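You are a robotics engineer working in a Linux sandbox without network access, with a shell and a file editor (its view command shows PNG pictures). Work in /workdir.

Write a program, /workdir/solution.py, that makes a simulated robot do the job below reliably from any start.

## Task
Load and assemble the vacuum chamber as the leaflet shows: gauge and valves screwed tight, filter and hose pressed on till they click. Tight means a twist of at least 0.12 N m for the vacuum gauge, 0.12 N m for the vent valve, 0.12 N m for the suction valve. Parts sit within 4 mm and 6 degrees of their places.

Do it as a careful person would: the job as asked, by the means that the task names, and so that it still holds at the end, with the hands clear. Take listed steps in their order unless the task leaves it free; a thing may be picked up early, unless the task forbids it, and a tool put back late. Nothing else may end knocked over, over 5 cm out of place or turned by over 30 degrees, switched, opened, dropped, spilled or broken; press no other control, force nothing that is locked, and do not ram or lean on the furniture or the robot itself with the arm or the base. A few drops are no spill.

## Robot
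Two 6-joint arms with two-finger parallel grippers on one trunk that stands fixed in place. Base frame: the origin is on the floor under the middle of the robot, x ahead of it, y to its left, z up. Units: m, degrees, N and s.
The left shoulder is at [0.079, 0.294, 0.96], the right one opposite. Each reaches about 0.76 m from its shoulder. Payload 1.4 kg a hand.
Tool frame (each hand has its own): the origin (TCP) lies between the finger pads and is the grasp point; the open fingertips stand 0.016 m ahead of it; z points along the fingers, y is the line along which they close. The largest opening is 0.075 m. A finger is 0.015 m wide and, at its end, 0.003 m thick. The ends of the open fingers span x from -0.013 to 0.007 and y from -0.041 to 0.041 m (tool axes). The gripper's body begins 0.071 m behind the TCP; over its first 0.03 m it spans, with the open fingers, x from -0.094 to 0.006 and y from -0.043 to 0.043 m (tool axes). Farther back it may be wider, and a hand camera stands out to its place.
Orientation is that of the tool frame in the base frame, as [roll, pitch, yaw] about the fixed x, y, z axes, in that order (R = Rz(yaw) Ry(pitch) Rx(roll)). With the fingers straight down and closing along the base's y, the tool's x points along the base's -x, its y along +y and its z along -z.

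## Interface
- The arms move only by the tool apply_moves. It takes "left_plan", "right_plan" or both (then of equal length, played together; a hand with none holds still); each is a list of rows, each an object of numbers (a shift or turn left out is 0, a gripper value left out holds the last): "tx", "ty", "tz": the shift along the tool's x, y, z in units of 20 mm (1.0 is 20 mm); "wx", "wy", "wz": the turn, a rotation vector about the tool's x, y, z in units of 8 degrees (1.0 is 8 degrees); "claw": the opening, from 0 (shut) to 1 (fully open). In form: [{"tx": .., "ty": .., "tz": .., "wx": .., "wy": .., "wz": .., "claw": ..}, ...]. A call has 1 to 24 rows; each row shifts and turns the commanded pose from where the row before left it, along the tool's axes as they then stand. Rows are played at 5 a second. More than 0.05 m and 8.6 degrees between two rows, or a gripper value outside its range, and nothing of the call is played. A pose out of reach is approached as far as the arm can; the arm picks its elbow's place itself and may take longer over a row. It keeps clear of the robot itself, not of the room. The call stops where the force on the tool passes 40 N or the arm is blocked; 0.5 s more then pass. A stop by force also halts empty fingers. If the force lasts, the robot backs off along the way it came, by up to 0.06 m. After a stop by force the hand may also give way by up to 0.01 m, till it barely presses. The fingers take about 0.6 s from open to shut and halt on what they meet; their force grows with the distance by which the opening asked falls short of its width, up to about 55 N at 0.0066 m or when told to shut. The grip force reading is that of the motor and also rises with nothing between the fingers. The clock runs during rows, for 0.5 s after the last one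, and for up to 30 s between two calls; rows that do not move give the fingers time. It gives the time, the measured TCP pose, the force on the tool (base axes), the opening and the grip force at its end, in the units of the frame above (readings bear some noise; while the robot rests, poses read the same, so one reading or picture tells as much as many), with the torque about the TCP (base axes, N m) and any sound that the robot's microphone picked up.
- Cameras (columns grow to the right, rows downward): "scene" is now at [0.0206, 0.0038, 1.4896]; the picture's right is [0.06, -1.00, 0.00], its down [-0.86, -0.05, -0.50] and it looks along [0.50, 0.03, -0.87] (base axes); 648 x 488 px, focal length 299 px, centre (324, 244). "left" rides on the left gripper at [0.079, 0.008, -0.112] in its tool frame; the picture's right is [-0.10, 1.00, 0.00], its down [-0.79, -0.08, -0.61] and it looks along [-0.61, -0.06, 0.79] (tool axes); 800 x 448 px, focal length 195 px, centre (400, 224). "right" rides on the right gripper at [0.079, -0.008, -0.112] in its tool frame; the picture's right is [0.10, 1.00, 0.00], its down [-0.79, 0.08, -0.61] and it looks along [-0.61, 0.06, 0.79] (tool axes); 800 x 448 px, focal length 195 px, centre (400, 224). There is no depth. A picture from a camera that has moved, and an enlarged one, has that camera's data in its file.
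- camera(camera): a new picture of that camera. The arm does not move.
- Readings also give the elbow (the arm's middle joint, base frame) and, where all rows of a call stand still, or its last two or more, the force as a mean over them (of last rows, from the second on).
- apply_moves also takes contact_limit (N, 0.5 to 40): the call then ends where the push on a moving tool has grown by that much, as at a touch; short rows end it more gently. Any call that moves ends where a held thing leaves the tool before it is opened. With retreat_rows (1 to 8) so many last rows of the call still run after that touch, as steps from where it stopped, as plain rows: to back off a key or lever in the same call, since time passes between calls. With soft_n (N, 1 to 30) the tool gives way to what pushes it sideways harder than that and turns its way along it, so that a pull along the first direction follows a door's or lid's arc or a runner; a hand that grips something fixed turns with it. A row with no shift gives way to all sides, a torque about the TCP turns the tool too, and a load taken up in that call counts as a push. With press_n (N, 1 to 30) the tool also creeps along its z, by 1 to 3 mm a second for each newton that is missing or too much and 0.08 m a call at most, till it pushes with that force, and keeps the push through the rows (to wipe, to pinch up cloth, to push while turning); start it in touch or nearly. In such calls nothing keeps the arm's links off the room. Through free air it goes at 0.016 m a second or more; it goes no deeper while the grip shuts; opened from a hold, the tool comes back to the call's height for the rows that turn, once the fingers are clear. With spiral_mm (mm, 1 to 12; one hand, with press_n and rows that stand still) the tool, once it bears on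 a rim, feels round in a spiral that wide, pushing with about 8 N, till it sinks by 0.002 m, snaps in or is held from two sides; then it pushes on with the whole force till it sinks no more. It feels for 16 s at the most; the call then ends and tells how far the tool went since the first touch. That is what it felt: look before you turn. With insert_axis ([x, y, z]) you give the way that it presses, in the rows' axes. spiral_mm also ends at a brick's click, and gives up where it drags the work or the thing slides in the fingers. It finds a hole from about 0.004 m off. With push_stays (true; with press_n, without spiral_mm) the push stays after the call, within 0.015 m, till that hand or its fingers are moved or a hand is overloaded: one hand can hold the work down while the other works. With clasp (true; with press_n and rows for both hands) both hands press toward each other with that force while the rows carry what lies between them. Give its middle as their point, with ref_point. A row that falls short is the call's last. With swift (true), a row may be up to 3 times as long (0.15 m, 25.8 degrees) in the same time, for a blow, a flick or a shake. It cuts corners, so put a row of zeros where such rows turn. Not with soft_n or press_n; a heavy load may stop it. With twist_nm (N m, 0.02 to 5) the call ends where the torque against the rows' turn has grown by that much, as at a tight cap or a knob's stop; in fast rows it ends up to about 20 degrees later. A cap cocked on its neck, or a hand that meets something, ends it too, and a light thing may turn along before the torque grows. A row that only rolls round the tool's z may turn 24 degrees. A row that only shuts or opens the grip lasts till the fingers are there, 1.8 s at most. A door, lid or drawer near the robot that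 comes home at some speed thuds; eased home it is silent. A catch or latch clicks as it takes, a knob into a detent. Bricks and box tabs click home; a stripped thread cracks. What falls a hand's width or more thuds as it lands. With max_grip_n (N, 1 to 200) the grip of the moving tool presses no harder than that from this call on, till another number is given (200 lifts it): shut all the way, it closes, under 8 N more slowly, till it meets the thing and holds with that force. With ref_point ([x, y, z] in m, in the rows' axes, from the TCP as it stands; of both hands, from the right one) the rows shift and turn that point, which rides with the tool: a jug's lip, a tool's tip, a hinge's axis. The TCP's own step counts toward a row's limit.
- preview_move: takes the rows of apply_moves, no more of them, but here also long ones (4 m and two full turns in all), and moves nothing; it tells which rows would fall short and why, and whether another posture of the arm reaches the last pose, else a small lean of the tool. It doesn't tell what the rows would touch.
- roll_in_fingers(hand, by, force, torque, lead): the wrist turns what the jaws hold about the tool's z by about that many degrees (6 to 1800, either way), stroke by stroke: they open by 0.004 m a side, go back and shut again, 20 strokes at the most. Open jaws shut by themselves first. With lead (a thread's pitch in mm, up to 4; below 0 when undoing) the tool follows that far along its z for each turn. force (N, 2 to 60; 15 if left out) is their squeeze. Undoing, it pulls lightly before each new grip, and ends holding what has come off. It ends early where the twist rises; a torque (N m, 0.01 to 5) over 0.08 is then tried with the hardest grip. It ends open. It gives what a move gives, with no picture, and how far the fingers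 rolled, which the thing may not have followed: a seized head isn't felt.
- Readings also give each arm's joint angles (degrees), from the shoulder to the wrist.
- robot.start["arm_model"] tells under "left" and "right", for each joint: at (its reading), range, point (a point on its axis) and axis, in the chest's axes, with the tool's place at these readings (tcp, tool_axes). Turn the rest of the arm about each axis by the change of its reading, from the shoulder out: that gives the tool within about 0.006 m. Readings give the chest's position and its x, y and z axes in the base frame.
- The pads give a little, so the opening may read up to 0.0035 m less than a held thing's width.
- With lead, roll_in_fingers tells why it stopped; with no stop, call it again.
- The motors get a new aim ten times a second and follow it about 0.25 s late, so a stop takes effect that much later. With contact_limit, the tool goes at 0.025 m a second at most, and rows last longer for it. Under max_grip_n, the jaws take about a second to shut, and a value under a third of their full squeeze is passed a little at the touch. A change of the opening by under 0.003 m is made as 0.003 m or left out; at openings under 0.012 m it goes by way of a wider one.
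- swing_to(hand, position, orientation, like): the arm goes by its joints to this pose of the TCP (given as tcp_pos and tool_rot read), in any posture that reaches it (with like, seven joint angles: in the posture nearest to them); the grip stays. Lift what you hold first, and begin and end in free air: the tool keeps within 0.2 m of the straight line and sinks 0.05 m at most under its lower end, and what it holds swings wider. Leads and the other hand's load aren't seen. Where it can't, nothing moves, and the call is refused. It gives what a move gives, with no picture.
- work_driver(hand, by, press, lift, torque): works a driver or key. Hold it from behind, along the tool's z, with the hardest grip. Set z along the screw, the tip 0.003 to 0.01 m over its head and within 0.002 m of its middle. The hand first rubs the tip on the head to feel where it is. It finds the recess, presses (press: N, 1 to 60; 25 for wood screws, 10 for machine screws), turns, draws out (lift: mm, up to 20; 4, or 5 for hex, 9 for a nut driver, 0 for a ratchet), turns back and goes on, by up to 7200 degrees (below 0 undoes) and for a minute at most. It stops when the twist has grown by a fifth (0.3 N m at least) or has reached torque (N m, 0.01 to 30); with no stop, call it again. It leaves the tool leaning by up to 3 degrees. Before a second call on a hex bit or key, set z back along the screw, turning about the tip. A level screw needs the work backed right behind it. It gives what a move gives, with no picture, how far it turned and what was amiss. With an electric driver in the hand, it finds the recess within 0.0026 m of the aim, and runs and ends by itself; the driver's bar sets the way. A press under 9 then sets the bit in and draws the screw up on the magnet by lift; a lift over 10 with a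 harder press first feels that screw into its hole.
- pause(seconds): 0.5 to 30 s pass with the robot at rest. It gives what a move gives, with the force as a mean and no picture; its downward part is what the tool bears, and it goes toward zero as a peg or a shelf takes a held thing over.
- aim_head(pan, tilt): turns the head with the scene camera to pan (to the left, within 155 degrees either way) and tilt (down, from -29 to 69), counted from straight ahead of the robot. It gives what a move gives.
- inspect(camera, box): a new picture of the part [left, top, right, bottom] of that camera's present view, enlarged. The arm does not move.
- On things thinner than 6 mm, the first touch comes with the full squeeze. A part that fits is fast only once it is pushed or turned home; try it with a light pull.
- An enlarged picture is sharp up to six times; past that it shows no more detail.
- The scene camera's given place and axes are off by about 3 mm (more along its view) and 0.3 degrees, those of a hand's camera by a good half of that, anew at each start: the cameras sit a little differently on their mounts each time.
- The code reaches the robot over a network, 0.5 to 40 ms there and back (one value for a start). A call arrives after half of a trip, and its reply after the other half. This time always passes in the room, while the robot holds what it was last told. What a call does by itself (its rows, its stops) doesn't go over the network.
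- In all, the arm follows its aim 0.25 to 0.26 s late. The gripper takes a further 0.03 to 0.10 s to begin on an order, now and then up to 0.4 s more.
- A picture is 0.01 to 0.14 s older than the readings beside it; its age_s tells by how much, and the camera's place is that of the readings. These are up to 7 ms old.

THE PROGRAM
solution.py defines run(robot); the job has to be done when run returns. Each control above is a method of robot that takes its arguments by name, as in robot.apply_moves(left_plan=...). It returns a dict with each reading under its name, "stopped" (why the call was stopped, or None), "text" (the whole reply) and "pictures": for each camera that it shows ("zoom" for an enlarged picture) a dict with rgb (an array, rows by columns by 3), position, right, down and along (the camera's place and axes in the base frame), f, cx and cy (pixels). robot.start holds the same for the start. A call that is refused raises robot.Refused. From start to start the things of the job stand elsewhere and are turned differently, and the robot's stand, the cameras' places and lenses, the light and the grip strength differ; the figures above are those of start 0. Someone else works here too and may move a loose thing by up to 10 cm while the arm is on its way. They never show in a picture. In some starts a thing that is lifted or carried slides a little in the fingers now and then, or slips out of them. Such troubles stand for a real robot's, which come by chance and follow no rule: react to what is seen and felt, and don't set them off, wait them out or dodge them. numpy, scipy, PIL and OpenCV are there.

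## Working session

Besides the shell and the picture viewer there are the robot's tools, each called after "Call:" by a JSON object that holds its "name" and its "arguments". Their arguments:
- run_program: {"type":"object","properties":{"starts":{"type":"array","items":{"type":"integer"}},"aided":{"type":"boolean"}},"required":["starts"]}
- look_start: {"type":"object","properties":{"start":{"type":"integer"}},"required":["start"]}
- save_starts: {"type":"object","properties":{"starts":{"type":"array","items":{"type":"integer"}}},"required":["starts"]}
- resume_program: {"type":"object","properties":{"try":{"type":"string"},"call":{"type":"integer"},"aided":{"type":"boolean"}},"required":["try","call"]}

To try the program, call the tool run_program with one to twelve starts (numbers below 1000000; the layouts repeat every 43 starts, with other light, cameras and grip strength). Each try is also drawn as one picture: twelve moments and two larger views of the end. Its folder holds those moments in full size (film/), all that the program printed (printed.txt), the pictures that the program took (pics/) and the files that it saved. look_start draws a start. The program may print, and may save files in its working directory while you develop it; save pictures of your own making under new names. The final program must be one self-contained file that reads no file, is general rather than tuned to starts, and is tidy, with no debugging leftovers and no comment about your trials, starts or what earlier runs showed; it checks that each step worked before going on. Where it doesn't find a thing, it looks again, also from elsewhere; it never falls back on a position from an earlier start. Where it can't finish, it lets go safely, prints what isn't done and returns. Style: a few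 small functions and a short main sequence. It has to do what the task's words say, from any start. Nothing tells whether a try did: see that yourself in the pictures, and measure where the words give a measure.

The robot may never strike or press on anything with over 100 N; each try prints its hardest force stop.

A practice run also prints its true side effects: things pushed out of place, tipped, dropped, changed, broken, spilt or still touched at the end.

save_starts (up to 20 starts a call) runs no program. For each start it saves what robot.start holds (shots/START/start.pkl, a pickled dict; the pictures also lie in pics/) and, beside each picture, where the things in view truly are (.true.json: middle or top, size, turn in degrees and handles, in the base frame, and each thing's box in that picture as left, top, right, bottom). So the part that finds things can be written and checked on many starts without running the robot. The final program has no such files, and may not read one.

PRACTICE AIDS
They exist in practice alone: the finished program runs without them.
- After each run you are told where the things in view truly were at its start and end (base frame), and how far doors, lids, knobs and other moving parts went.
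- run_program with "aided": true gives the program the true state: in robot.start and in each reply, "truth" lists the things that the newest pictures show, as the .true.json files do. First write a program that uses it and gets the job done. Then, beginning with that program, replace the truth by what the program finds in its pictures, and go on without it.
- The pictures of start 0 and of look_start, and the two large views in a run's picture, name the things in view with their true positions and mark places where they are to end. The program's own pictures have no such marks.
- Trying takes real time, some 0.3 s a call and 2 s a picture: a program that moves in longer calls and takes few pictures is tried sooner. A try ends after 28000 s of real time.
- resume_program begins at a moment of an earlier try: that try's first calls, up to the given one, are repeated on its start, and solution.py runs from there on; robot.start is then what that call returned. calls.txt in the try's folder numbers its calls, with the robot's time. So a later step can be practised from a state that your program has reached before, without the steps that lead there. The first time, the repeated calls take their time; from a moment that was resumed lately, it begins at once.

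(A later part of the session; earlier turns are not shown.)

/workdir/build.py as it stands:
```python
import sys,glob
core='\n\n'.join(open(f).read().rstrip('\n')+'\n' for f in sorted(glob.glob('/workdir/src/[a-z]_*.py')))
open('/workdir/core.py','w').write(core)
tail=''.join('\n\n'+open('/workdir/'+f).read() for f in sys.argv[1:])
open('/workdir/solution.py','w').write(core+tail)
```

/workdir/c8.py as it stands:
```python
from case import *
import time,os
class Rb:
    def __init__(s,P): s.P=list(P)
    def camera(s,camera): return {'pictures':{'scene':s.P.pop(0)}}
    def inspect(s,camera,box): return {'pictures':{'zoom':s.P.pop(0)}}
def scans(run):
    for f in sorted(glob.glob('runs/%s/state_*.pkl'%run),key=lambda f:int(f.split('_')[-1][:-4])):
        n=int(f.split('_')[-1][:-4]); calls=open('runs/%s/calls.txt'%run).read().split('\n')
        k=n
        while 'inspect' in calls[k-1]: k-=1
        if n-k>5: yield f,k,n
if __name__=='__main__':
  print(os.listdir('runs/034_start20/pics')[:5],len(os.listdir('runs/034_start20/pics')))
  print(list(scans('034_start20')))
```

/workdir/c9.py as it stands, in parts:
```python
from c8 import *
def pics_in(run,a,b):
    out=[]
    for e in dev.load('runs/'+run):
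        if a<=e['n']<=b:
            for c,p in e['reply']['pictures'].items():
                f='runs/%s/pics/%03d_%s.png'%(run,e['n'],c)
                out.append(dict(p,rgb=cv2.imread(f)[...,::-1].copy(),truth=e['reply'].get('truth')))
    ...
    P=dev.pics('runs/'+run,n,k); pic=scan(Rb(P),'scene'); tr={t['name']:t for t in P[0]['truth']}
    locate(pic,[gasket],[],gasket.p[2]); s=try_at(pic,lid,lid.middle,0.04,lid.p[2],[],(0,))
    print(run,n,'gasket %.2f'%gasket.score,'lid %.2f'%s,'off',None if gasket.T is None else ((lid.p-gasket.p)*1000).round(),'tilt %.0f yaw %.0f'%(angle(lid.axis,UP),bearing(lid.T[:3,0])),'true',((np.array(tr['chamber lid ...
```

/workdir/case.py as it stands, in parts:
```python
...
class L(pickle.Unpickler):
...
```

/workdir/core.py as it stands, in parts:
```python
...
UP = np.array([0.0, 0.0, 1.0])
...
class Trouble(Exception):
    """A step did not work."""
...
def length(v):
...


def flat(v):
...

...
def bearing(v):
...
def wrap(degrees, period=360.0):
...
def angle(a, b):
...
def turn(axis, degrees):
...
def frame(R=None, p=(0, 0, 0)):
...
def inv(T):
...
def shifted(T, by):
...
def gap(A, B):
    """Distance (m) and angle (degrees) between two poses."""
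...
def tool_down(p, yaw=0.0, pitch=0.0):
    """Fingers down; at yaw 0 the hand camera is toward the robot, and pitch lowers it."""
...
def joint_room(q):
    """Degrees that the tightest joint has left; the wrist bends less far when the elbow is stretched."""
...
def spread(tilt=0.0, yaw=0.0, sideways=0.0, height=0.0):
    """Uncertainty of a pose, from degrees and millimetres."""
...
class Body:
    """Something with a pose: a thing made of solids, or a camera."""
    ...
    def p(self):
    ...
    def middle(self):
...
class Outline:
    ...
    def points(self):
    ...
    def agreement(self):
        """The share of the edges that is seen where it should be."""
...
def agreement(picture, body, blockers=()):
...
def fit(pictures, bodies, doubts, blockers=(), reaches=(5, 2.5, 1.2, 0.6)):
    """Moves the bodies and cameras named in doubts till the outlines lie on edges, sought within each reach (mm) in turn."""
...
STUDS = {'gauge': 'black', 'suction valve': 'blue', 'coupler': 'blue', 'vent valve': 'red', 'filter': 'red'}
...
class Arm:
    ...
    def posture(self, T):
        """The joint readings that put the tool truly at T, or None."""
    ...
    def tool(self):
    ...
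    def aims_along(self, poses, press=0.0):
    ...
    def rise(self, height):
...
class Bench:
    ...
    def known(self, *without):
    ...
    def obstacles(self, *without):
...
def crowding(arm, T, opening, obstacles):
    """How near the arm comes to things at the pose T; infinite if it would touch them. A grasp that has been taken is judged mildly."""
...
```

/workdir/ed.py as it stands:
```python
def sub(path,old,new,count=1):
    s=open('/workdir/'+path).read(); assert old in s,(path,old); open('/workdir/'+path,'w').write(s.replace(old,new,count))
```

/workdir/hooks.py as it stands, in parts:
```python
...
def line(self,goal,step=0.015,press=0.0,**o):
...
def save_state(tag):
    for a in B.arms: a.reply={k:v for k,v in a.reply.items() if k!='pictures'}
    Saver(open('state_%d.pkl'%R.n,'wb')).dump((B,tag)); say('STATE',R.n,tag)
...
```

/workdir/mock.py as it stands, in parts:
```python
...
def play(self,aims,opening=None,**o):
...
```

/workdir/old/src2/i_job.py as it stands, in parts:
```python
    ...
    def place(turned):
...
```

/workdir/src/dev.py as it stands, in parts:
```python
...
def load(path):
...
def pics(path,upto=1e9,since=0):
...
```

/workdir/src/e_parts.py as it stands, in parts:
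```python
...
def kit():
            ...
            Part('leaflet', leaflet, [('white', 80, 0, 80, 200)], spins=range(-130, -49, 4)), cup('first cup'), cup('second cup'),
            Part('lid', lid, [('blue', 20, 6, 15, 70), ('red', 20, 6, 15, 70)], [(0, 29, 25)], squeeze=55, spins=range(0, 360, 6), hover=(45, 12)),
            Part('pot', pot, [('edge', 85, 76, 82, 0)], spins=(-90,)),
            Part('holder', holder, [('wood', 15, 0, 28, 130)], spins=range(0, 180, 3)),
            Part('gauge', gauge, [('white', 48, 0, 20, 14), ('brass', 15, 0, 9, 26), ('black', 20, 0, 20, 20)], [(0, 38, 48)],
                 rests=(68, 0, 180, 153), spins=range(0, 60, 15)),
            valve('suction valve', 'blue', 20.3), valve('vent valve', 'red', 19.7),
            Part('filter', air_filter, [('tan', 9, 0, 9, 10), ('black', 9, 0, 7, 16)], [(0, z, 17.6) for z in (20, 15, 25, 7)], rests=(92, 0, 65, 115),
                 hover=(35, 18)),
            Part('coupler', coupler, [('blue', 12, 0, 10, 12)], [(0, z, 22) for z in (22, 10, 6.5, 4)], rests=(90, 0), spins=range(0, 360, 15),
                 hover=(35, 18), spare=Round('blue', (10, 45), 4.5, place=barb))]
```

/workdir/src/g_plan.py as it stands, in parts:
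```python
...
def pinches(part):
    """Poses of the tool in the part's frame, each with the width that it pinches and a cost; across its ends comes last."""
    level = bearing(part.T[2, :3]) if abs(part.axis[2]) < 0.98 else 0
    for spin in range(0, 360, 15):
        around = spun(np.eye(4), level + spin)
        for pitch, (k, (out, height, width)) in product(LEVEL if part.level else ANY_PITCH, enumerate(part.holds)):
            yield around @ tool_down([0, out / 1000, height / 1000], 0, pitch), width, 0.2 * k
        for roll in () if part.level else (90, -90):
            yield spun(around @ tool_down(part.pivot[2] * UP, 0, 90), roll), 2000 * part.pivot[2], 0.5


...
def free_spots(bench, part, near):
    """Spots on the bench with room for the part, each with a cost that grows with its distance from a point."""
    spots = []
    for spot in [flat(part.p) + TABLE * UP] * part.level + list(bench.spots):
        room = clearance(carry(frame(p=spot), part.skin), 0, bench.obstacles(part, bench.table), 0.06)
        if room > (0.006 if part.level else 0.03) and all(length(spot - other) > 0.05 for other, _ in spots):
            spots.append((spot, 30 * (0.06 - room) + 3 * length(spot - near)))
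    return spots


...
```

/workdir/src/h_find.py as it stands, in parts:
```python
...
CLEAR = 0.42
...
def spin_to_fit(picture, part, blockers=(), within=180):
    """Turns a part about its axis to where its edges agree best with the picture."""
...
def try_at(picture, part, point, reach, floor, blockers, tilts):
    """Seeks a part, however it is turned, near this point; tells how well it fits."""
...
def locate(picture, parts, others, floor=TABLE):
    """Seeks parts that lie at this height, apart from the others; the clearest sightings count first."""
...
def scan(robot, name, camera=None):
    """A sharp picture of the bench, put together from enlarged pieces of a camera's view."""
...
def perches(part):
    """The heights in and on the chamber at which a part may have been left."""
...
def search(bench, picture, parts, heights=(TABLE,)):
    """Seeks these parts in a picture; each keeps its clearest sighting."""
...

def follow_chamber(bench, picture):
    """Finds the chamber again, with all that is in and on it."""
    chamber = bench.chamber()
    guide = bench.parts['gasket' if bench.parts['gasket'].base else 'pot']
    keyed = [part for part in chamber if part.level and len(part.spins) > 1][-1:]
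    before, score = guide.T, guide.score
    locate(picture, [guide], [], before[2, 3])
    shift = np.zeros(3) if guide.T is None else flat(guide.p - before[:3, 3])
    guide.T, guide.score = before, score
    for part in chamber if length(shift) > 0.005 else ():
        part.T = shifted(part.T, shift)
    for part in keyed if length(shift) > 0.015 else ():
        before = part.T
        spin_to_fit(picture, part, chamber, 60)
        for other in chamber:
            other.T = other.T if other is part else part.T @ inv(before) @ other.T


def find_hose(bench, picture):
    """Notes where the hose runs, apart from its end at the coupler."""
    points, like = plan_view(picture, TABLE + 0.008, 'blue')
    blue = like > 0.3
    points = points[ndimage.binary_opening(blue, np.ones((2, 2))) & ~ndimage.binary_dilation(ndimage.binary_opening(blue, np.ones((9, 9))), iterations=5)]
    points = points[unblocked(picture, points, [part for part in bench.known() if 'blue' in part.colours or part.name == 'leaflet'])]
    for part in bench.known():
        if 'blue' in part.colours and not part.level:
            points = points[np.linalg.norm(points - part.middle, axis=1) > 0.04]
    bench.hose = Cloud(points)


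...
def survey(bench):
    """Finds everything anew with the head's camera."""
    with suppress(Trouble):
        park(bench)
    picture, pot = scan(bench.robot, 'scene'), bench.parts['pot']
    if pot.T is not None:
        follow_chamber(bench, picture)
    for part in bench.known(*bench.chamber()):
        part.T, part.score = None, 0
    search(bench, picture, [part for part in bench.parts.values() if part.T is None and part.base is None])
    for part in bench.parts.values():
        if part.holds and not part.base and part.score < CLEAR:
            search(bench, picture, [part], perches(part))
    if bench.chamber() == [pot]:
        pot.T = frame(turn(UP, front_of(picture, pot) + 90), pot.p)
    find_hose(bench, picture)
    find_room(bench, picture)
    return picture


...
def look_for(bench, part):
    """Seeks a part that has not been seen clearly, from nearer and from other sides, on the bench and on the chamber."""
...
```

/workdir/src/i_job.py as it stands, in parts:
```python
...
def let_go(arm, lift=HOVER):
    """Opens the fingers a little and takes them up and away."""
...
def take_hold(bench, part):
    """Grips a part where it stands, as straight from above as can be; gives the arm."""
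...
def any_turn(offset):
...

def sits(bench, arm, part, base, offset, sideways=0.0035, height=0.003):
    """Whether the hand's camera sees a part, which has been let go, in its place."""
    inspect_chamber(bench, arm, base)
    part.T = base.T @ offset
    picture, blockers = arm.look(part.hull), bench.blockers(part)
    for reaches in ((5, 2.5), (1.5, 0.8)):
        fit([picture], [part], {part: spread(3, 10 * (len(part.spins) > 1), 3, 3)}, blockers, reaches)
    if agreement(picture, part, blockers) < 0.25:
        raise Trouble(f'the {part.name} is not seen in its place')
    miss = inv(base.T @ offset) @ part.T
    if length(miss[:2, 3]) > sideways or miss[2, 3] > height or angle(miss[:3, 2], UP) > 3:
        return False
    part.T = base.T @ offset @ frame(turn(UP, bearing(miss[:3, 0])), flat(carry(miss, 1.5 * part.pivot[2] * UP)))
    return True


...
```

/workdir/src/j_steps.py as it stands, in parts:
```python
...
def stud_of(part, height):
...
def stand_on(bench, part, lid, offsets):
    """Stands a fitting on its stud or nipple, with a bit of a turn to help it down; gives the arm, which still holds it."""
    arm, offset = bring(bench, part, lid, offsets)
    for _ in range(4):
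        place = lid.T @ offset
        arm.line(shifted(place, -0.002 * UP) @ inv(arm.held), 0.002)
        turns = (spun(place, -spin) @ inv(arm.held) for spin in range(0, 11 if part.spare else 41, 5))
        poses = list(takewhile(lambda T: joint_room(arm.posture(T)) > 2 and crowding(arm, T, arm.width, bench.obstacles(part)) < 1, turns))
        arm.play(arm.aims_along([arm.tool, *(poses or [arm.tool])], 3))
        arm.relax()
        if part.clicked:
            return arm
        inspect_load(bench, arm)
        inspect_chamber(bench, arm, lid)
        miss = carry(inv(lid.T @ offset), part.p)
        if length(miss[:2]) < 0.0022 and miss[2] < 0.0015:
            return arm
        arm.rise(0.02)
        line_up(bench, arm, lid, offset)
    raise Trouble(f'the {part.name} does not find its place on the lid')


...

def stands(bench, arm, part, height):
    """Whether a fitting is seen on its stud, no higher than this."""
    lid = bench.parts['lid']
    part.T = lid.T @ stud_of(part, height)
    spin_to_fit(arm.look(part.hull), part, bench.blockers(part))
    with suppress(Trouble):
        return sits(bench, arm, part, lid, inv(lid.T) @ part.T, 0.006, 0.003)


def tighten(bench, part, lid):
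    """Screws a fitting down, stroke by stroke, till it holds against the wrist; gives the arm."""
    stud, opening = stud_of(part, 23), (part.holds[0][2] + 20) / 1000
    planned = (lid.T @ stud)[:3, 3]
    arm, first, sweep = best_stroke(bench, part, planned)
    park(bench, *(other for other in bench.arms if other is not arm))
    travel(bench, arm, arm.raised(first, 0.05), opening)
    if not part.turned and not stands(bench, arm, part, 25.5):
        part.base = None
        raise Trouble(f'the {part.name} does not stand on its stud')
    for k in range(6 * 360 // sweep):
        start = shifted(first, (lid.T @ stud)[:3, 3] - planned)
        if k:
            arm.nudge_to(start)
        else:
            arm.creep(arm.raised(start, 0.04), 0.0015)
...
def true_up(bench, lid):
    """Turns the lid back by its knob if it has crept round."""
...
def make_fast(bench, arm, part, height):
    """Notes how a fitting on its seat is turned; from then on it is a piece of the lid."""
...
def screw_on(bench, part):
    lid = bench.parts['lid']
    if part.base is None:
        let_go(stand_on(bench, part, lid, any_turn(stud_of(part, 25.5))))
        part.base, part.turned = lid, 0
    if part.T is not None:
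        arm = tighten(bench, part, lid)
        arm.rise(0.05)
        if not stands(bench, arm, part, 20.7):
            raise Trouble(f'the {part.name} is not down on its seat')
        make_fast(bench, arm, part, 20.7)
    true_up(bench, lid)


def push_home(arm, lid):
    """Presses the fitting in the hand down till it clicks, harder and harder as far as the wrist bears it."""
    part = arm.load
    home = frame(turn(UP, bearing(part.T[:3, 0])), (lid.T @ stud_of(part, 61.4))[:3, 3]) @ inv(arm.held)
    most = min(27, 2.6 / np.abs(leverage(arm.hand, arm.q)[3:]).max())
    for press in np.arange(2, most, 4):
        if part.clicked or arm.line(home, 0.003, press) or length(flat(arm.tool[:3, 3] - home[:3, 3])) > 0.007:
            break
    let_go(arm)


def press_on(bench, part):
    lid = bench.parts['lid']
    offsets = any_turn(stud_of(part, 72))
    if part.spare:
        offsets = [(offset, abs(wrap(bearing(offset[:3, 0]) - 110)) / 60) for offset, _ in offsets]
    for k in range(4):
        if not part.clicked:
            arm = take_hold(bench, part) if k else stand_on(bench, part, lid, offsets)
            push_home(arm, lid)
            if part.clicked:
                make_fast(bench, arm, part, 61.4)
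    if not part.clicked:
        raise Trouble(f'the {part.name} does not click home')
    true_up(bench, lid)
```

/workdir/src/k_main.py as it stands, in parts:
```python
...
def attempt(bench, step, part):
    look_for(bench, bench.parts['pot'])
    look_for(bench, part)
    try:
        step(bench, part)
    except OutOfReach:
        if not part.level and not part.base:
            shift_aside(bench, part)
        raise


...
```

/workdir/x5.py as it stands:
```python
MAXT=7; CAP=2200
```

```bash
cd /workdir && python - <<'E'
from ed import sub
import re
s=open('src/h_find.py').read()
a=s.index('def follow_chamber'); b=s.index('def find_hose')
s=s[:a]+'''def off_its_seat(picture, lid):
    """Whether the lid, as it has just been seen, leans on the gasket or lies beside its middle."""
    fits, gasket = [], Body(None, lid.base.solids)
    for gasket.T in (lid.base.T, frame(p=lid.p - 0.0085 * UP)):
        fit([picture], [gasket], {gasket: spread(0.3, 0, 8, 2)}, reaches=(10, 5, 2))
        fits.append((agreement(picture, gasket), length(flat(gasket.p - lid.p))))
    return angle(lid.axis, UP) > 2.5 or max(fits)[1] > 0.007


def follow_chamber(bench, picture):
    """Finds the chamber again, with all that is in and on it."""
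    chamber, lid = bench.chamber(), bench.parts['lid']
    guide = next(bench.parts[name] for name in ('lid', 'gasket', 'pot') if bench.parts[name] in chamber)
    before, score = guide.T, guide.score
    locate(picture, [guide], [], before[2, 3])
    if guide is lid and lid.score > CLEAR and off_its_seat(picture, lid):
        lid.base = None
        return
    shift = np.zeros(3) if guide.T is None else flat(guide.p - before[:3, 3])
    guide.T, guide.score = before, score
    for part in chamber if length(shift) > 0.005 else ():
        part.T = shifted(part.T, shift)
    for part in [part for part in chamber if part.level and len(part.spins) > 1][-1:] if length(shift) > 0.015 else ():
        before = part.T
        spin_to_fit(picture, part, chamber, 60)
        for other in chamber:
            other.T = other.T if other is part else part.T @ inv(before) @ other.T


'''+s[b:]
open('src/h_find.py','w').write(s)
sub('c9.py',"""    locate(pic,[gasket],[],gasket.p[2]); s=try_at(pic,lid,lid.middle,0.04,lid.p[2],[],(0,))
""","""    T0=lid.T; follow_chamber(B,pic); s=lid.score; print('OFF' if lid.base is None else 'on ',((lid.p-T0[:3,3])*1000).round(),end=' ')
    if lid.base is None:
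        lid.T=None; lid.score=0; search(B,pic,[lid]); print('table %.2f'%lid.score,end=' '); search(B,pic,[lid],perches(lid)); s=lid.score
""")
sub('c9.py',"'gasket %.2f'%gasket.score,","")
E
python build.py; python c9.py 034_start20 034_start3 034_start13 034_start5 034_start25 034_start7
```

```text
OFF [-2. -2.  2.] table 0.00 034_start20 204 lid 0.56 off [ 1. -1. 10.] tilt 0 yaw -90 true [ 0.  1. 21.] 0 -90.0
on  [0. 0. 0.] 034_start20 219 lid 0.53 off [1. 0. 8.] tilt 0 yaw -90 true [ 0.  1. 21.] 0 -90.0
OFF [ 3. 12.  3.] table 0.00 034_start20 343 lid 0.54 off [ 6. 14.  7.] tilt 4 yaw -73 true [ 1. 12. 27.] 4 -73.0
OFF [ 2. 13.  3.] table 0.00 034_start20 377 lid 0.54 off [ 4. 14.  8.] tilt 4 yaw -73 true [ 1. 12. 27.] 4 -73.0
on  [0. 0. 0.] 034_start3 224 lid 0.60 off [ 0. -2.  8.] tilt 0 yaw -91 true [ 0. -1. 21.] 0 -91.0
on  [0. 0. 0.] 034_start3 530 lid 0.47 off [-0. -0.  8.] tilt 0 yaw -91 true [ 1. -1. 21.] 0 -91.0
OFF [-29.  16.  -2.] table 0.00 034_start3 794 lid 0.56 off [-26.  15.   1.] tilt 1 yaw -86 true [-31.  11.  28.] 0 -86.0
OFF [-29.  16.  -2.] table 0.00 034_start3 827 lid 0.56 off [-26.  15.   1.] tilt 1 yaw -86 true [-31.  11.  28.] 0 -86.0
on  [0. 0. 0.] 034_start13 219 lid 0.64 off [0. 0. 8.] tilt 0 yaw -89 true [ 0.  0. 21.] 0 -89.0
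on  [0. 0. 0.] 034_start13 584 lid 0.40 off [-0. -1. 10.] tilt 0 yaw -88 true [ 1. -1. 21.] 0 -89.0
OFF [ -5. -15.   1.] table 0.00 Traceback (most recent call last):
  File "/workdir/c9.py", line 21, in <module>
    print(run,n,'lid %.2f'%s,'off',None if gasket.T is None else ((lid.p-gasket.p)*1000).round(),'tilt %.0f yaw %.0f'%(angle(lid.axis,UP),bearing(lid.T[:3,0])),'true',((np.array(tr['chamber lid']['centre'])-tr['rim gasket']['centre'])*1000).round(),tr['chamber lid']['tilt'],tr['chamber lid']['yaw'],flush=True)
                                                                   ^^^^^
  File "/workdir/core.py", line 322, in p
    return self.T[:3, 3]
           ~~~~~~^^^^^^^
TypeError: 'NoneType' object is not subscriptable
```

```bash
cd /workdir && python - <<'E'
from ed import sub
sub('src/h_find.py',"""    if pot.T is not None:
        follow_chamber(bench, picture)
    for part in bench.known(*bench.chamber()):
        part.T, part.score = None, 0
""","""    for part in bench.known(*bench.chamber()):
        part.T, part.score = None, 0
    if pot.T is not None:
        follow_chamber(bench, picture)
""")
E
python build.py; cat > c9.py <<'E'
from c8 import *
for run in sys.argv[1:]:
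  m=0
  for f,k,n in scans(run):
    B,tag=L(open(f,'rb')).load(); lid,gasket,pot=B.parts['lid'],B.parts['gasket'],B.parts['pot']
    if lid.base is None: continue
    m+=1
    if m>3: break
    P=dev.pics('runs/'+run,n,k); pic=scan(Rb(P),'scene'); tr={t['name']:t for t in P[0]['truth']}
    locate(pic,[lid],[],lid.p[2]); out=[]
    for T in (gasket.T,frame(p=lid.p-0.0085*UP)):
        g=Body(T,gasket.solids); fit([pic],[g],{g:spread(0.3,0,4,1)},reaches=(5,2.5,1.5)); out.append('%.2f %s'%(agreement(pic,g),((lid.p-g.p)*1000).round()))
    g=Body(frame(p=lid.p-0.0085*UP),gasket.solids)
    print(run[4:],n,'lid %.2f'%lid.score,out,'under %.2f'%agreement(pic,g),'tilt %.1f'%angle(lid.axis,UP),'true',((np.array(tr['chamber lid']['centre'])-tr['rim gasket']['centre'])*1000).round(),flush=True)
E
python c9.py 034_start20 034_start3 034_start13 034_start5 034_start25 034_start7 034_start14
```

```text
start20 204 lid 0.51 ['0.44 [-3. -0. 11.]', '0.55 [-2.  1.  8.]'] under 0.31 tilt 3.9 true [ 0.  1. 21.]
start20 219 lid 0.56 ['0.44 [-1. -0. 11.]', '0.56 [0. 1. 8.]'] under 0.50 tilt 0.3 true [ 0.  1. 21.]
start20 343 lid 0.50 ['0.44 [ 2. 14. 12.]', '0.20 [-1.  1.  9.]'] under 0.17 tilt 4.2 true [ 1. 12. 27.]
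start3 224 lid 0.61 ['0.52 [-0. -1.  8.]', '0.54 [-0. -1.  8.]'] under 0.40 tilt 0.1 true [ 0. -1. 21.]
start3 530 lid 0.58 ['0.57 [ 1. -1.  7.]', '0.57 [ 0. -1.  8.]'] under 0.38 tilt 0.5 true [ 1. -1. 21.]
start3 794 lid 0.56 ['0.48 [-27.  11.   9.]', '0.18 [-2.  0.  9.]'] under 0.11 tilt 0.7 true [-31.  11.  28.]
start13 219 lid 0.62 ['0.58 [0. 0. 7.]', '0.59 [-1.  0.  9.]'] under 0.49 tilt 0.8 true [ 0.  0. 21.]
start13 584 lid 0.49 ['0.56 [ 1. -1.  9.]', '0.56 [ 1. -1.  8.]'] under 0.39 tilt 0.3 true [ 1. -1. 21.]
start13 640 lid 0.51 ['0.42 [ -5. -14.  11.]', '0.16 [-1. -0.  8.]'] under 0.14 tilt 5.3 true [ -6. -13.  27.]
start5 260 lid 0.63 ['0.55 [-0.  1.  7.]', '0.54 [-1.  1.  8.]'] under 0.41 tilt 0.3 true [-1.  1. 21.]
start5 703 lid 0.53 ['0.53 [-1.  0. 10.]', '0.54 [-1.  0.  8.]'] under 0.50 tilt 0.5 true [-1.  0. 21.]
start5 730 lid 0.53 ['0.53 [-1.  0. 10.]', '0.54 [-1.  0.  8.]'] under 0.50 tilt 0.5 true [-1.  0. 21.]
start25 239 lid 0.61 ['0.58 [ 1. -1.  7.]', '0.57 [ 0. -1.  8.]'] under 0.41 tilt 0.6 true [ 0. -1. 21.]
start25 687 lid 0.54 ['0.51 [-1. -1.  8.]', '0.52 [-1. -1.  8.]'] under 0.44 tilt 0.4 true [-2.  0. 21.]
start25 729 lid 0.54 ['0.53 [-1. -1.  8.]', '0.53 [-1. -1.  8.]'] under 0.43 tilt 0.4 true [-1.  0. 21.]
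start7 289 lid 0.63 ['0.53 [-0.  0.  7.]', '0.52 [-1. -0.  8.]'] under 0.38 tilt 0.7 true [-1. -1. 21.]
start7 322 lid 0.63 ['0.53 [-0.  0.  7.]', '0.52 [-1. -0.  8.]'] under 0.38 tilt 0.7 true [-1. -1. 21.]
start7 627 lid 0.27 ['0.08 [-4.  3.  6.]', '0.06 [0. 1. 8.]'] under 0.06 tilt 0.9 true [-1.  0. 21.]
start14 204 lid 0.60 ['0.56 [-1. -1.  9.]', '0.58 [ 0. -1.  8.]'] under 0.53 tilt 0.4 true [ 0. -1. 21.]
```

```bash
cd /workdir && python - <<'E'
from ed import sub
sub('src/h_find.py','''leans on the gasket or lies beside its middle."""''','''lies beside the gasket's middle."""''')
sub('src/h_find.py',"{gasket: spread(0.3, 0, 8, 2)}, reaches=(10, 5, 2))","{gasket: spread(0.3, 0, 5, 1)}, reaches=(6, 3, 1.5))")
sub('src/h_find.py',"    return angle(lid.axis, UP) > 2.5 or max(fits)[1] > 0.007","    return max(fits)[1] > 0.007")
sub('src/h_find.py',"    shift = np.zeros(3) if guide.T is None else flat(guide.p - before[:3, 3])","    shift = flat(guide.p - before[:3, 3]) if guide.score > CLEAR else np.zeros(3)")
# sits with explicit limits
sub('src/i_job.py','''def sits(bench, arm, part, base, offset, sideways=0.0035, height=0.003):
    """Whether the hand's camera sees a part, which has been let go, in its place."""''','''def sits(bench, arm, part, base, offset, limits=(0.0035, 0.003, 3)):
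    """Whether the hand's camera sees a part, which has been let go, in its place: no more aside, too high or tilted than the limits."""''')
sub('src/i_job.py',"    if length(miss[:2, 3]) > sideways or miss[2, 3] > height or angle(miss[:3, 2], UP) > 3:","    if np.greater([length(miss[:2, 3]), miss[2, 3], angle(miss[:3, 2], UP)], limits).any():")
sub('src/j_steps.py','''def stands(bench, arm, part, height):
    """Whether a fitting is seen on its stud, no higher than this."""''','''def stands(bench, arm, part, height, slack):
    """Whether a fitting is seen on its stud, no more than slack (m) over this height."""''')
sub('src/j_steps.py',"inv(lid.T) @ part.T, 0.006, 0.003)","inv(lid.T) @ part.T, (0.006, slack, 7))")
sub('src/j_steps.py',"not stands(bench, arm, part, 25.5):","not stands(bench, arm, part, 25.5, 0.007):")
sub('src/j_steps.py',"not stands(bench, arm, part, 20.7):","not stands(bench, arm, part, 20.7, 0.004):")
sub('src/j_steps.py',"""        poses = list(takewhile(lambda T: joint_room(arm.posture(T)) > 2 and crowding(arm, T, arm.width, bench.obstacles(part)) < 1, turns))
        arm.play(arm.aims_along([arm.tool, *(poses or [arm.tool])], 3))
""","""        poses = list(takewhile(lambda T: joint_room(arm.posture(T)) > 2 and crowding(arm, T, arm.width, bench.obstacles(part)) < 1, turns))
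        poses = [arm.tool, *(poses or [arm.tool])]
        arm.play(arm.aims_along(poses, 3))
""")
sub('src/j_steps.py',"""        if length(miss[:2]) < 0.0022 and miss[2] < 0.0015:
            return arm
        arm.rise(0.02)
""","""        if length(miss[:2]) < 0.007 and miss[2] < (0.0035 if length(miss[:2]) < 0.0025 else 0.001):
            return arm
        arm.play(arm.aims_along(poses[::-1]))
        arm.rise(0.02)
""")
s=open('src/j_steps.py').read()
a=s.index('def push_home')
s=s[:a]+'''def push_home(arm, lid):
    """Presses the fitting in the hand down, harder and harder, till it clicks."""
    part = arm.load
    home = frame(turn(UP, bearing(part.T[:3, 0])), (lid.T @ stud_of(part, 61.4))[:3, 3]) @ inv(arm.held)
    for press in range(3, 32, 4):
        if part.clicked or arm.line(home, 0.003, press) or length(flat(arm.tool[:3, 3] - home[:3, 3])) > 0.007 or gap(arm.tool, home)[1] > 6:
            break
    let_go(arm, 0.09)


def press_on(bench, part):
    lid = bench.parts['lid']
    offsets = any_turn(stud_of(part, 69.5))
    if part.spare:
        offsets = [(offset, abs(wrap(bearing(offset[:3, 0]) - 110)) / 60) for offset, _ in offsets]
    for k in range(3):
        if not part.clicked:
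            arm = take_hold(bench, part) if k else stand_on(bench, part, lid, offsets)
            push_home(arm, lid)
    if not part.clicked:
        raise Trouble(f'the {part.name} does not click home')
    make_fast(bench, part, 61.4)
    true_up(bench, lid)
'''
open('src/j_steps.py','w').write(s)
E
grep -n "make_fast" src/*.py hooks.py mock.py
```

```text
src/j_steps.py:180:def make_fast(bench, arm, part, height):
src/j_steps.py:199:        make_fast(bench, arm, part, 20.7)
src/j_steps.py:224:    make_fast(bench, part, 61.4)
```

```bash
cd /workdir && python - <<'E'
import json,glob
out=[]
for s in range(32):
    f=glob.glob('/workdir/shots/%d/pics/*scene*.true.json'%s)
    if not f: continue
    t=json.load(open(f[0])); t=t if isinstance(t,list) else t.get('things',t)
    d={x['name']:x.get('centre') for x in t}
    if 'hose coupler' in d: out.append('%d: pot %.2f %.2f coup %.2f %.2f'%(s,*d['chamber pot'][:2],*d['hose coupler'][:2]))
print(' | '.join(out))
E
cat mock.py | head -70
```

```text
0: pot 0.44 0.03 coup 0.43 0.37 | 1: pot 0.49 0.02 coup 0.37 0.40 | 2: pot 0.36 -0.06 coup 0.35 0.30 | 3: pot 0.38 0.02 coup 0.37 0.45 | 4: pot 0.38 0.07 coup 0.41 0.43 | 5: pot 0.41 -0.07 coup 0.56 0.00 | 6: pot 0.39 -0.08 coup 0.20 0.35 | 7: pot 0.41 0.13 coup 0.30 0.46 | 8: pot 0.47 0.01 coup 0.49 0.49 | 9: pot 0.45 0.04 coup 0.28 0.38 | 10: pot 0.36 -0.09 coup 0.26 0.35 | 11: pot 0.45 0.07 coup 0.24 0.43 | 12: pot 0.45 0.12 coup 0.43 0.61 | 13: pot 0.42 0.01 coup 0.29 0.41 | 14: pot 0.38 0.12 coup 0.53 0.19 | 15: pot 0.34 -0.07 coup 0.35 0.42 | 16: pot 0.38 -0.00 coup 0.34 0.37 | 17: pot 0.47 0.04 coup 0.29 0.36 | 18: pot 0.47 0.04 coup 0.30 0.41 | 19: pot 0.42 0.12 coup 0.55 0.21 | 20: pot 0.35 0.01 coup 0.50 0.11 | 21: pot 0.50 0.03 coup 0.30 0.35 | 22: pot 0.46 0.04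 coup 0.36 0.40 | 23: pot 0.51 0.03 coup 0.40 0.38 | 24: pot 0.36 -0.07 coup 0.46 0.42 | 25: pot 0.49 0.09 coup 0.37 0.59 | 26: pot 0.45 -0.07 coup 0.31 0.35 | 27: pot 0.47 0.05 coup 0.34 0.48 | 28: pot 0.43 0.00 coup 0.42 0.38 | 29: pot 0.44 0.02 coup 0.27 0.44 | 30: pot 0.42 0.09 coup 0.33 0.41 | 31: pot 0.38 -0.09 coup 0.25 0.01
"""dry run of the whole job with ideal arms, on surveyed layouts"""
from d1 import *; import core, traceback, glob, io, os
G=vars(core); out=[]; clock=[0.0]; VERB=os.environ.get('V')
def say(x):
    out.append(x)
    if VERB: print('%5d'%clock[0],x,flush=True)
def txt(arm,T): return '%s%+.0f'%(arm.hand[0],np.degrees(np.arctan2(-T[2,0],-T[2,2])))
def play(self,aims,opening=None,**o):
    poses=between([self.aim,*aims],0.045,8.3); clock[0]+=0.2*(len(poses)-1)+0.5*(1+(len(poses)-2)//24)
    q=solve_arm(self.hand,poses[-1])
    if q is None: raise Trouble('MOCK reach')
    self.aim=self.read=poses[-1]; self.q=q; self.reply={'text':''}
    if opening is not None:
        self.width=opening
        if opening==0:
            clock[0]+=1; p=min([p for p in B.known() if p.holds and p.T is not None],key=lambda p:min(abs(length(carry(inv(p.T),self.tool[:3,3])-[0,0,h[1]/1000])-h[0]/1000)+(p.base is not None and p.name=='gasket') for h in p.holds))
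            self.width=(p.holds[0][2]/1000 if p.level or abs(self.tool[:3,1]@p.axis)<0.7 else 2*p.pivot[2])-0.001
def aim_for(self,q,drive=0,press=0):
    if press>17 and self.load: self.load.clicked=True
    return chain(self.hand,np.clip(q,*JOINT_RANGE.T))[0]
Arm.play=play; Arm.aim_for=aim_for; Arm.look=lambda *a:None
def load_(b,a): a.load.T=a.tool@a.held
def part_(b,a,p):
    if not p.level and p.hull[:,2].min()<TABLE+0.02 and 100<angle(p.axis,UP)<110:
        T=p.T; p.T=lying_at(p,p.middle,turn(np.cross(UP,p.axis),p.rests[0]-angle(p.axis,UP))@T[:3,:3])
def sits_(b,a,p,base,off,*k): p.T=base.T@off; return True
_wind=wind
def wind_(arm,start,sweep,loose):
    g,s=_wind(arm,start,sweep,loose); return g,0.86*1080-loose+g>1040
def survey_(b):
    park(b); b.parts['lid'].base and setattr(b,'spots',SP)
def stop(b,p,m):
    if under_hose(b,p.p,p.corners[:,0].max()-0.004)>=10:
        say('HOSE'); m(b,p)
        if p.name=='carrier': b.hose=Cloud([])
G.update(inspect_load=load_,inspect_part=part_,inspect_chamber=lambda *a:0,sits=sits_,wind=wind_,survey=survey_,spin_to_fit=lambda *a:0,uncover=stop)
def wrap_(name,f):
    old=G[name]
    def g(*a,**k):
        f(*a,**k); return old(*a,**k)
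    G[name]=g
wrap_('pick',lambda b,g,*a:say(txt(g.arm,g.part.T@g.pose)))
wrap_('lay_down',lambda b,a,goal:say(('^' if goal[2,2]>0.9 else '_')+(str(goal[:3,3].round(2)) if VERB else '')))
wrap_('move_roughly',lambda b,g,goal,*a:say('rough %s %s open %.0f to %s'%(txt(g.arm,g.part.T@g.pose),(g.part.T@g.pose)[:3,3].round(2),1000*g.opening,(goal@g.pose)[:3,3].round(2))))
wrap_('line_up',lambda b,a,base,o:say('>'+txt(a,base.T@o@inv(a.held))[1:]))
wrap_('true_up',lambda b,lid:setattr(lid,'T',yawed(lid.T,-4)) if len(lid.solids)>24 else 0)
class L(pickle.Unpickler):
    def persistent_load(s,n): return G.get(n)
def layout(n):
    b=setup(0); f=sorted(glob.glob('runs/03[2-9]_start%d/state_*.pkl'%n),key=lambda f:int(f.split('_')[-1][:-4]))
    if os.path.exists('v/survey%d.pkl'%n): Ts,h,b.spots,b.area=pickle.load(open('v/survey%d.pkl'%n,'rb'))
    else: o,_=L(open(f[0],'rb')).load(); Ts,h,b.spots,b.area={k:p.T for k,p in o.parts.items()},o.hose.points,o.spots,o.area
    b.hose=Cloud(h)
    if n==17: Ts['suction valve']=frame(turn(UP,90)@turn([0,1,0],91),(0.595,0.005,0.751)); b.area=Delaunay([carry(T,b.parts[k].pivot)[:2] for k,T in Ts.items()]); b.spots=b.spots[b.area.find_simplex(b.spots[:,:2])>=0]
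    for k,T in Ts.items(): b.parts[k].T=T
    return b
if __name__=='__main__':
  for n in map(int,sys.argv[1:]):
    B=b=layout(n); del out[:]; clock[0]=0; t0=time.time()
    g=np.array([(x,y,TABLE) for x in np.arange(0.2,0.7,0.036) for y in np.arange(-0.5,0.6,0.036)]); SP=g[(b.area.find_simplex(g[:,None,:2]+ring_points(0.02,0,4)[:,:2])>=0).all(1)]
    for step,names in STAGES:
        if step is screw_on: survey_(b)
        for name in names:
            if os.environ.get('UPTO') and name==os.environ['UPTO']: break
            p=b.parts[name]; say('|'+name[:4])
            if p.T is None: say('UNSEEN'); p.T=frame(p=(0.3,-0.3,TABLE))
            try:
                p.score=b.parts['pot'].score=1
                try: attempt(b,step,p)
                except OutOfReach: say('SHIFTED'); b.hose=Cloud([]) if name=='coupler' else b.hose; attempt(b,step,p)
```

```bash
cd /workdir && python - <<'E'
from ed import sub
sub('src/j_steps.py',"""            push_home(arm, lid)
    if not part.clicked:
        raise Trouble(f'the {part.name} does not click home')
    make_fast(bench, part, 61.4)
""","""            push_home(arm, lid)
            if part.clicked:
                make_fast(bench, arm, part, 61.4)
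    if not part.clicked:
        raise Trouble(f'the {part.name} does not click home')
""")
sub('src/j_steps.py',"range(3, 32, 4)","range(3, 28, 4)")
sub('src/e_parts.py',"                 hover=(35, 18)),","                 hover=(37, 20)),")
sub('src/e_parts.py',"hover=(35, 18), spare","hover=(37, 20), spare")
sub('src/g_plan.py',"""            yield around @ tool_down([0, out / 1000, height / 1000], 0, pitch), width, 0.2 * k
""","""            end_on = part.spare is not None and -55 < pitch < -15
            yield around @ tool_down([0, out / 1000, height / 1000], 0, pitch), width, 0.2 * k + 0.6 * end_on
""")
sub('src/g_plan.py','''a cost; across its ends comes last."""''','''a cost. Dear are those across its ends, and those that show the coupler end on."""''')
sub('src/g_plan.py','''each with a cost that grows with its distance from a point."""
    spots = []
''','''each with a cost that grows with its distance from a point. The hose stays on its side of the pot."""
    spots, divide = [], bench.parts['pot'].p[1]
    side = np.sign((bench.hose.points[:, 1] - divide).sum()) * (part.spare is not None)
''')
sub('src/g_plan.py',"        if room > (0.006 if part.level else 0.03) and all(","        if room > (0.006 if part.level else 0.03) and side * (spot[1] - divide) > -0.03 and all(")
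sub('src/k_main.py',"""    look_for(bench, bench.parts['pot'])
    look_for(bench, part)
    try:
""","""    pot, lid = bench.parts['pot'], bench.parts['lid']
    look_for(bench, pot)
    if step in (screw_on, press_on) and not lid.base:
        attempt(bench, close_lid, lid)
    look_for(bench, part)
    try:
""")
import sys; sys.path.insert(0,'src'); import dev
for s in (3,5,7,13,14,20,21,25):
    L=dev.load('runs/034_start%d'%s); print(s,len(L),round((L[-1]['real']-L[0]['real'])/60),'min; at 200 calls',round((L[min(200,len(L)-1)]['real']-L[0]['real'])/60), 'pics',sum(bool(e['reply']['pictures']) for e in L), 'sim',L[-1]['reply'].get('time_s'))
E
grep -n "saving\|__name__" hooks.py; python build.py; ls v/survey*.pkl | tr '\n' ' '
```

```text
3 967 87 min; at 200 calls 12 pics 325 sim None
5 1052 94 min; at 200 calls 14 pics 362 sim None
7 855 68 min; at 200 calls 13 pics 287 sim None
13 885 68 min; at 200 calls 11 pics 384 sim None
14 773 56 min; at 200 calls 11 pics 226 sim None
20 498 38 min; at 200 calls 11 pics 224 sim None
21 769 43 min; at 200 calls 13 pics 549 sim None
25 876 73 min; at 200 calls 13 pics 268 sim None
76:        if isinstance(o,type) and globals().get(o.__name__) is o and o.__module__==Bench.__module__: return o.__name__
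90:def saving(step):
93:    g.__name__=step.__name__; return g
108:def do_stage(bench,step,names,undone): _do_stage(bench,saving(step),names,undone)
v/survey0.pkl v/survey1.pkl v/survey10.pkl v/survey11.pkl v/survey12.pkl v/survey15.pkl v/survey16.pkl v/survey18.pkl v/survey2.pkl v/survey3.pkl v/survey5.pkl v/survey6.pkl v/survey7.pkl v/survey9.pkl 
```

```bash
cd /workdir && python - <<'E'
from ed import sub
sub('src/k_main.py',"    if step in (screw_on, press_on) and not lid.base:","    if part.name in STUDS and not lid.base:")
E
python build.py; (timeout 560 python mock.py 1 2 6 10 > v/m1.txt 2>&1 &) ; timeout 560 python mock.py 15 18 5 3 > v/m2.txt 2>&1; sleep 5; cut -c1-420 v/m1.txt v/m2.txt
```

```text
1 102s/871s |carr l+20 >+20 |firs l+20 >+20 |seco r+30 >+30 |gask l+10 >+10 |lid r+30 >+30 |gaug r+32 >-40 |suct r+25 _ l+31 >-60 |vent r+27 _ l+41 >-50 l+20 |filt r+47 >-50 l+30 |coup l-15 _ l+30 >-60
2 157s/831s |carr r+0 >+0 |firs r-10 >-10 |seco r-10 >-10 |gask l+10 >+10 |lid r-0 >-0 |gaug r+40 _ r+7 >-60 |suct r-15 _ r+41 >-50 |vent r+30 >-60 r+10 |filt r+11 _ r+42 >-50 r-10 |coup l+30 >-60
6 220s/899s |carr r+0 >-0 |firs r-10 >-10 |seco r-10 >-10 |gask HOSE l+10 l+10 >+10 |lid r-0 >-0 |gaug r+11 >+10 |suct r-4 _ r-1 _ l+41 >-50 |vent r+30 _ r+31 >-60 r+10 |filt r-3 _ r+42 >-50 r-10 |coup rough l-30 [0.21 0.21 0.76] open 32 to [0.5  0.08 0.76] SHIFTED l-15 _ l+30 >-60
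15 145s/816s |carr r-0 >-0 |firs r-0 >+0 |seco r-10 >-10 |gask l+10 >+10 |lid r-0 >-0 |gaug r+42 _ r+38 >-30 |suct r+15 _ l+31 >-60 |vent r+41 >-50 l+10 |filt r+46 >-50 r-10 |coup l+15 _ l+30 >-60
18 97s/847s |carr l+20 >+20 |firs l+10 >+10 |seco l-10 >-10 |gask HOSE l+10 l+10 >+10 |lid r-20 >-20 |gaug r-16 >+50 |suct r-7 _ r+41 >-50 |vent r+34 >-60 l+10 |filt r+45 _ r+42 >-50 l+30 |coup l-39 >+50
5 116s/799s |carr r+10 >+10 |firs r-0 >-0 |seco r-10 >-10 |gask HOSE l+10 l+10 >+10 |lid r-0 >-0 |gaug r-8 >-10 |suct l+41 >-50 |vent r+41 >-50 r+10 |filt r+6 _ r+42 >-50 r-10 |coup rough l-20 [0.55 0.01 0.76] open 42 to [0.45 0.15 0.76] SHIFTED l+28 >-60
3 158s/852s |carr l-0 >-0 |firs r-0 >+0 |seco l-0 >-0 |gask l+10 >+10 |lid r-10 >-10 |gaug r+22 >+20 |suct r-3 _ r+41 >-50 |vent rough l-20 [0.53 0.03 0.76] open 68 to [0.52 0.15 0.76] SHIFTED l+4 _ l+41 >-50 l+10 |filt r-8 _ r+32 >-60 l+30 |coup l+28 >-60
```

```bash
cd /workdir && echo "MAXT=7; CAP=1900" > x5.py && python build.py hooks.py x5.py && python -c "import ast;ast.parse(open('solution.py').read())" && free -m | head -2; df -h /workdir | tail -1
```

```text
               total        used        free      shared  buff/cache   available
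Mem:            3984         373        2762          13        1094        3610
/dev/vda        252G   12G   70G  15% /
```

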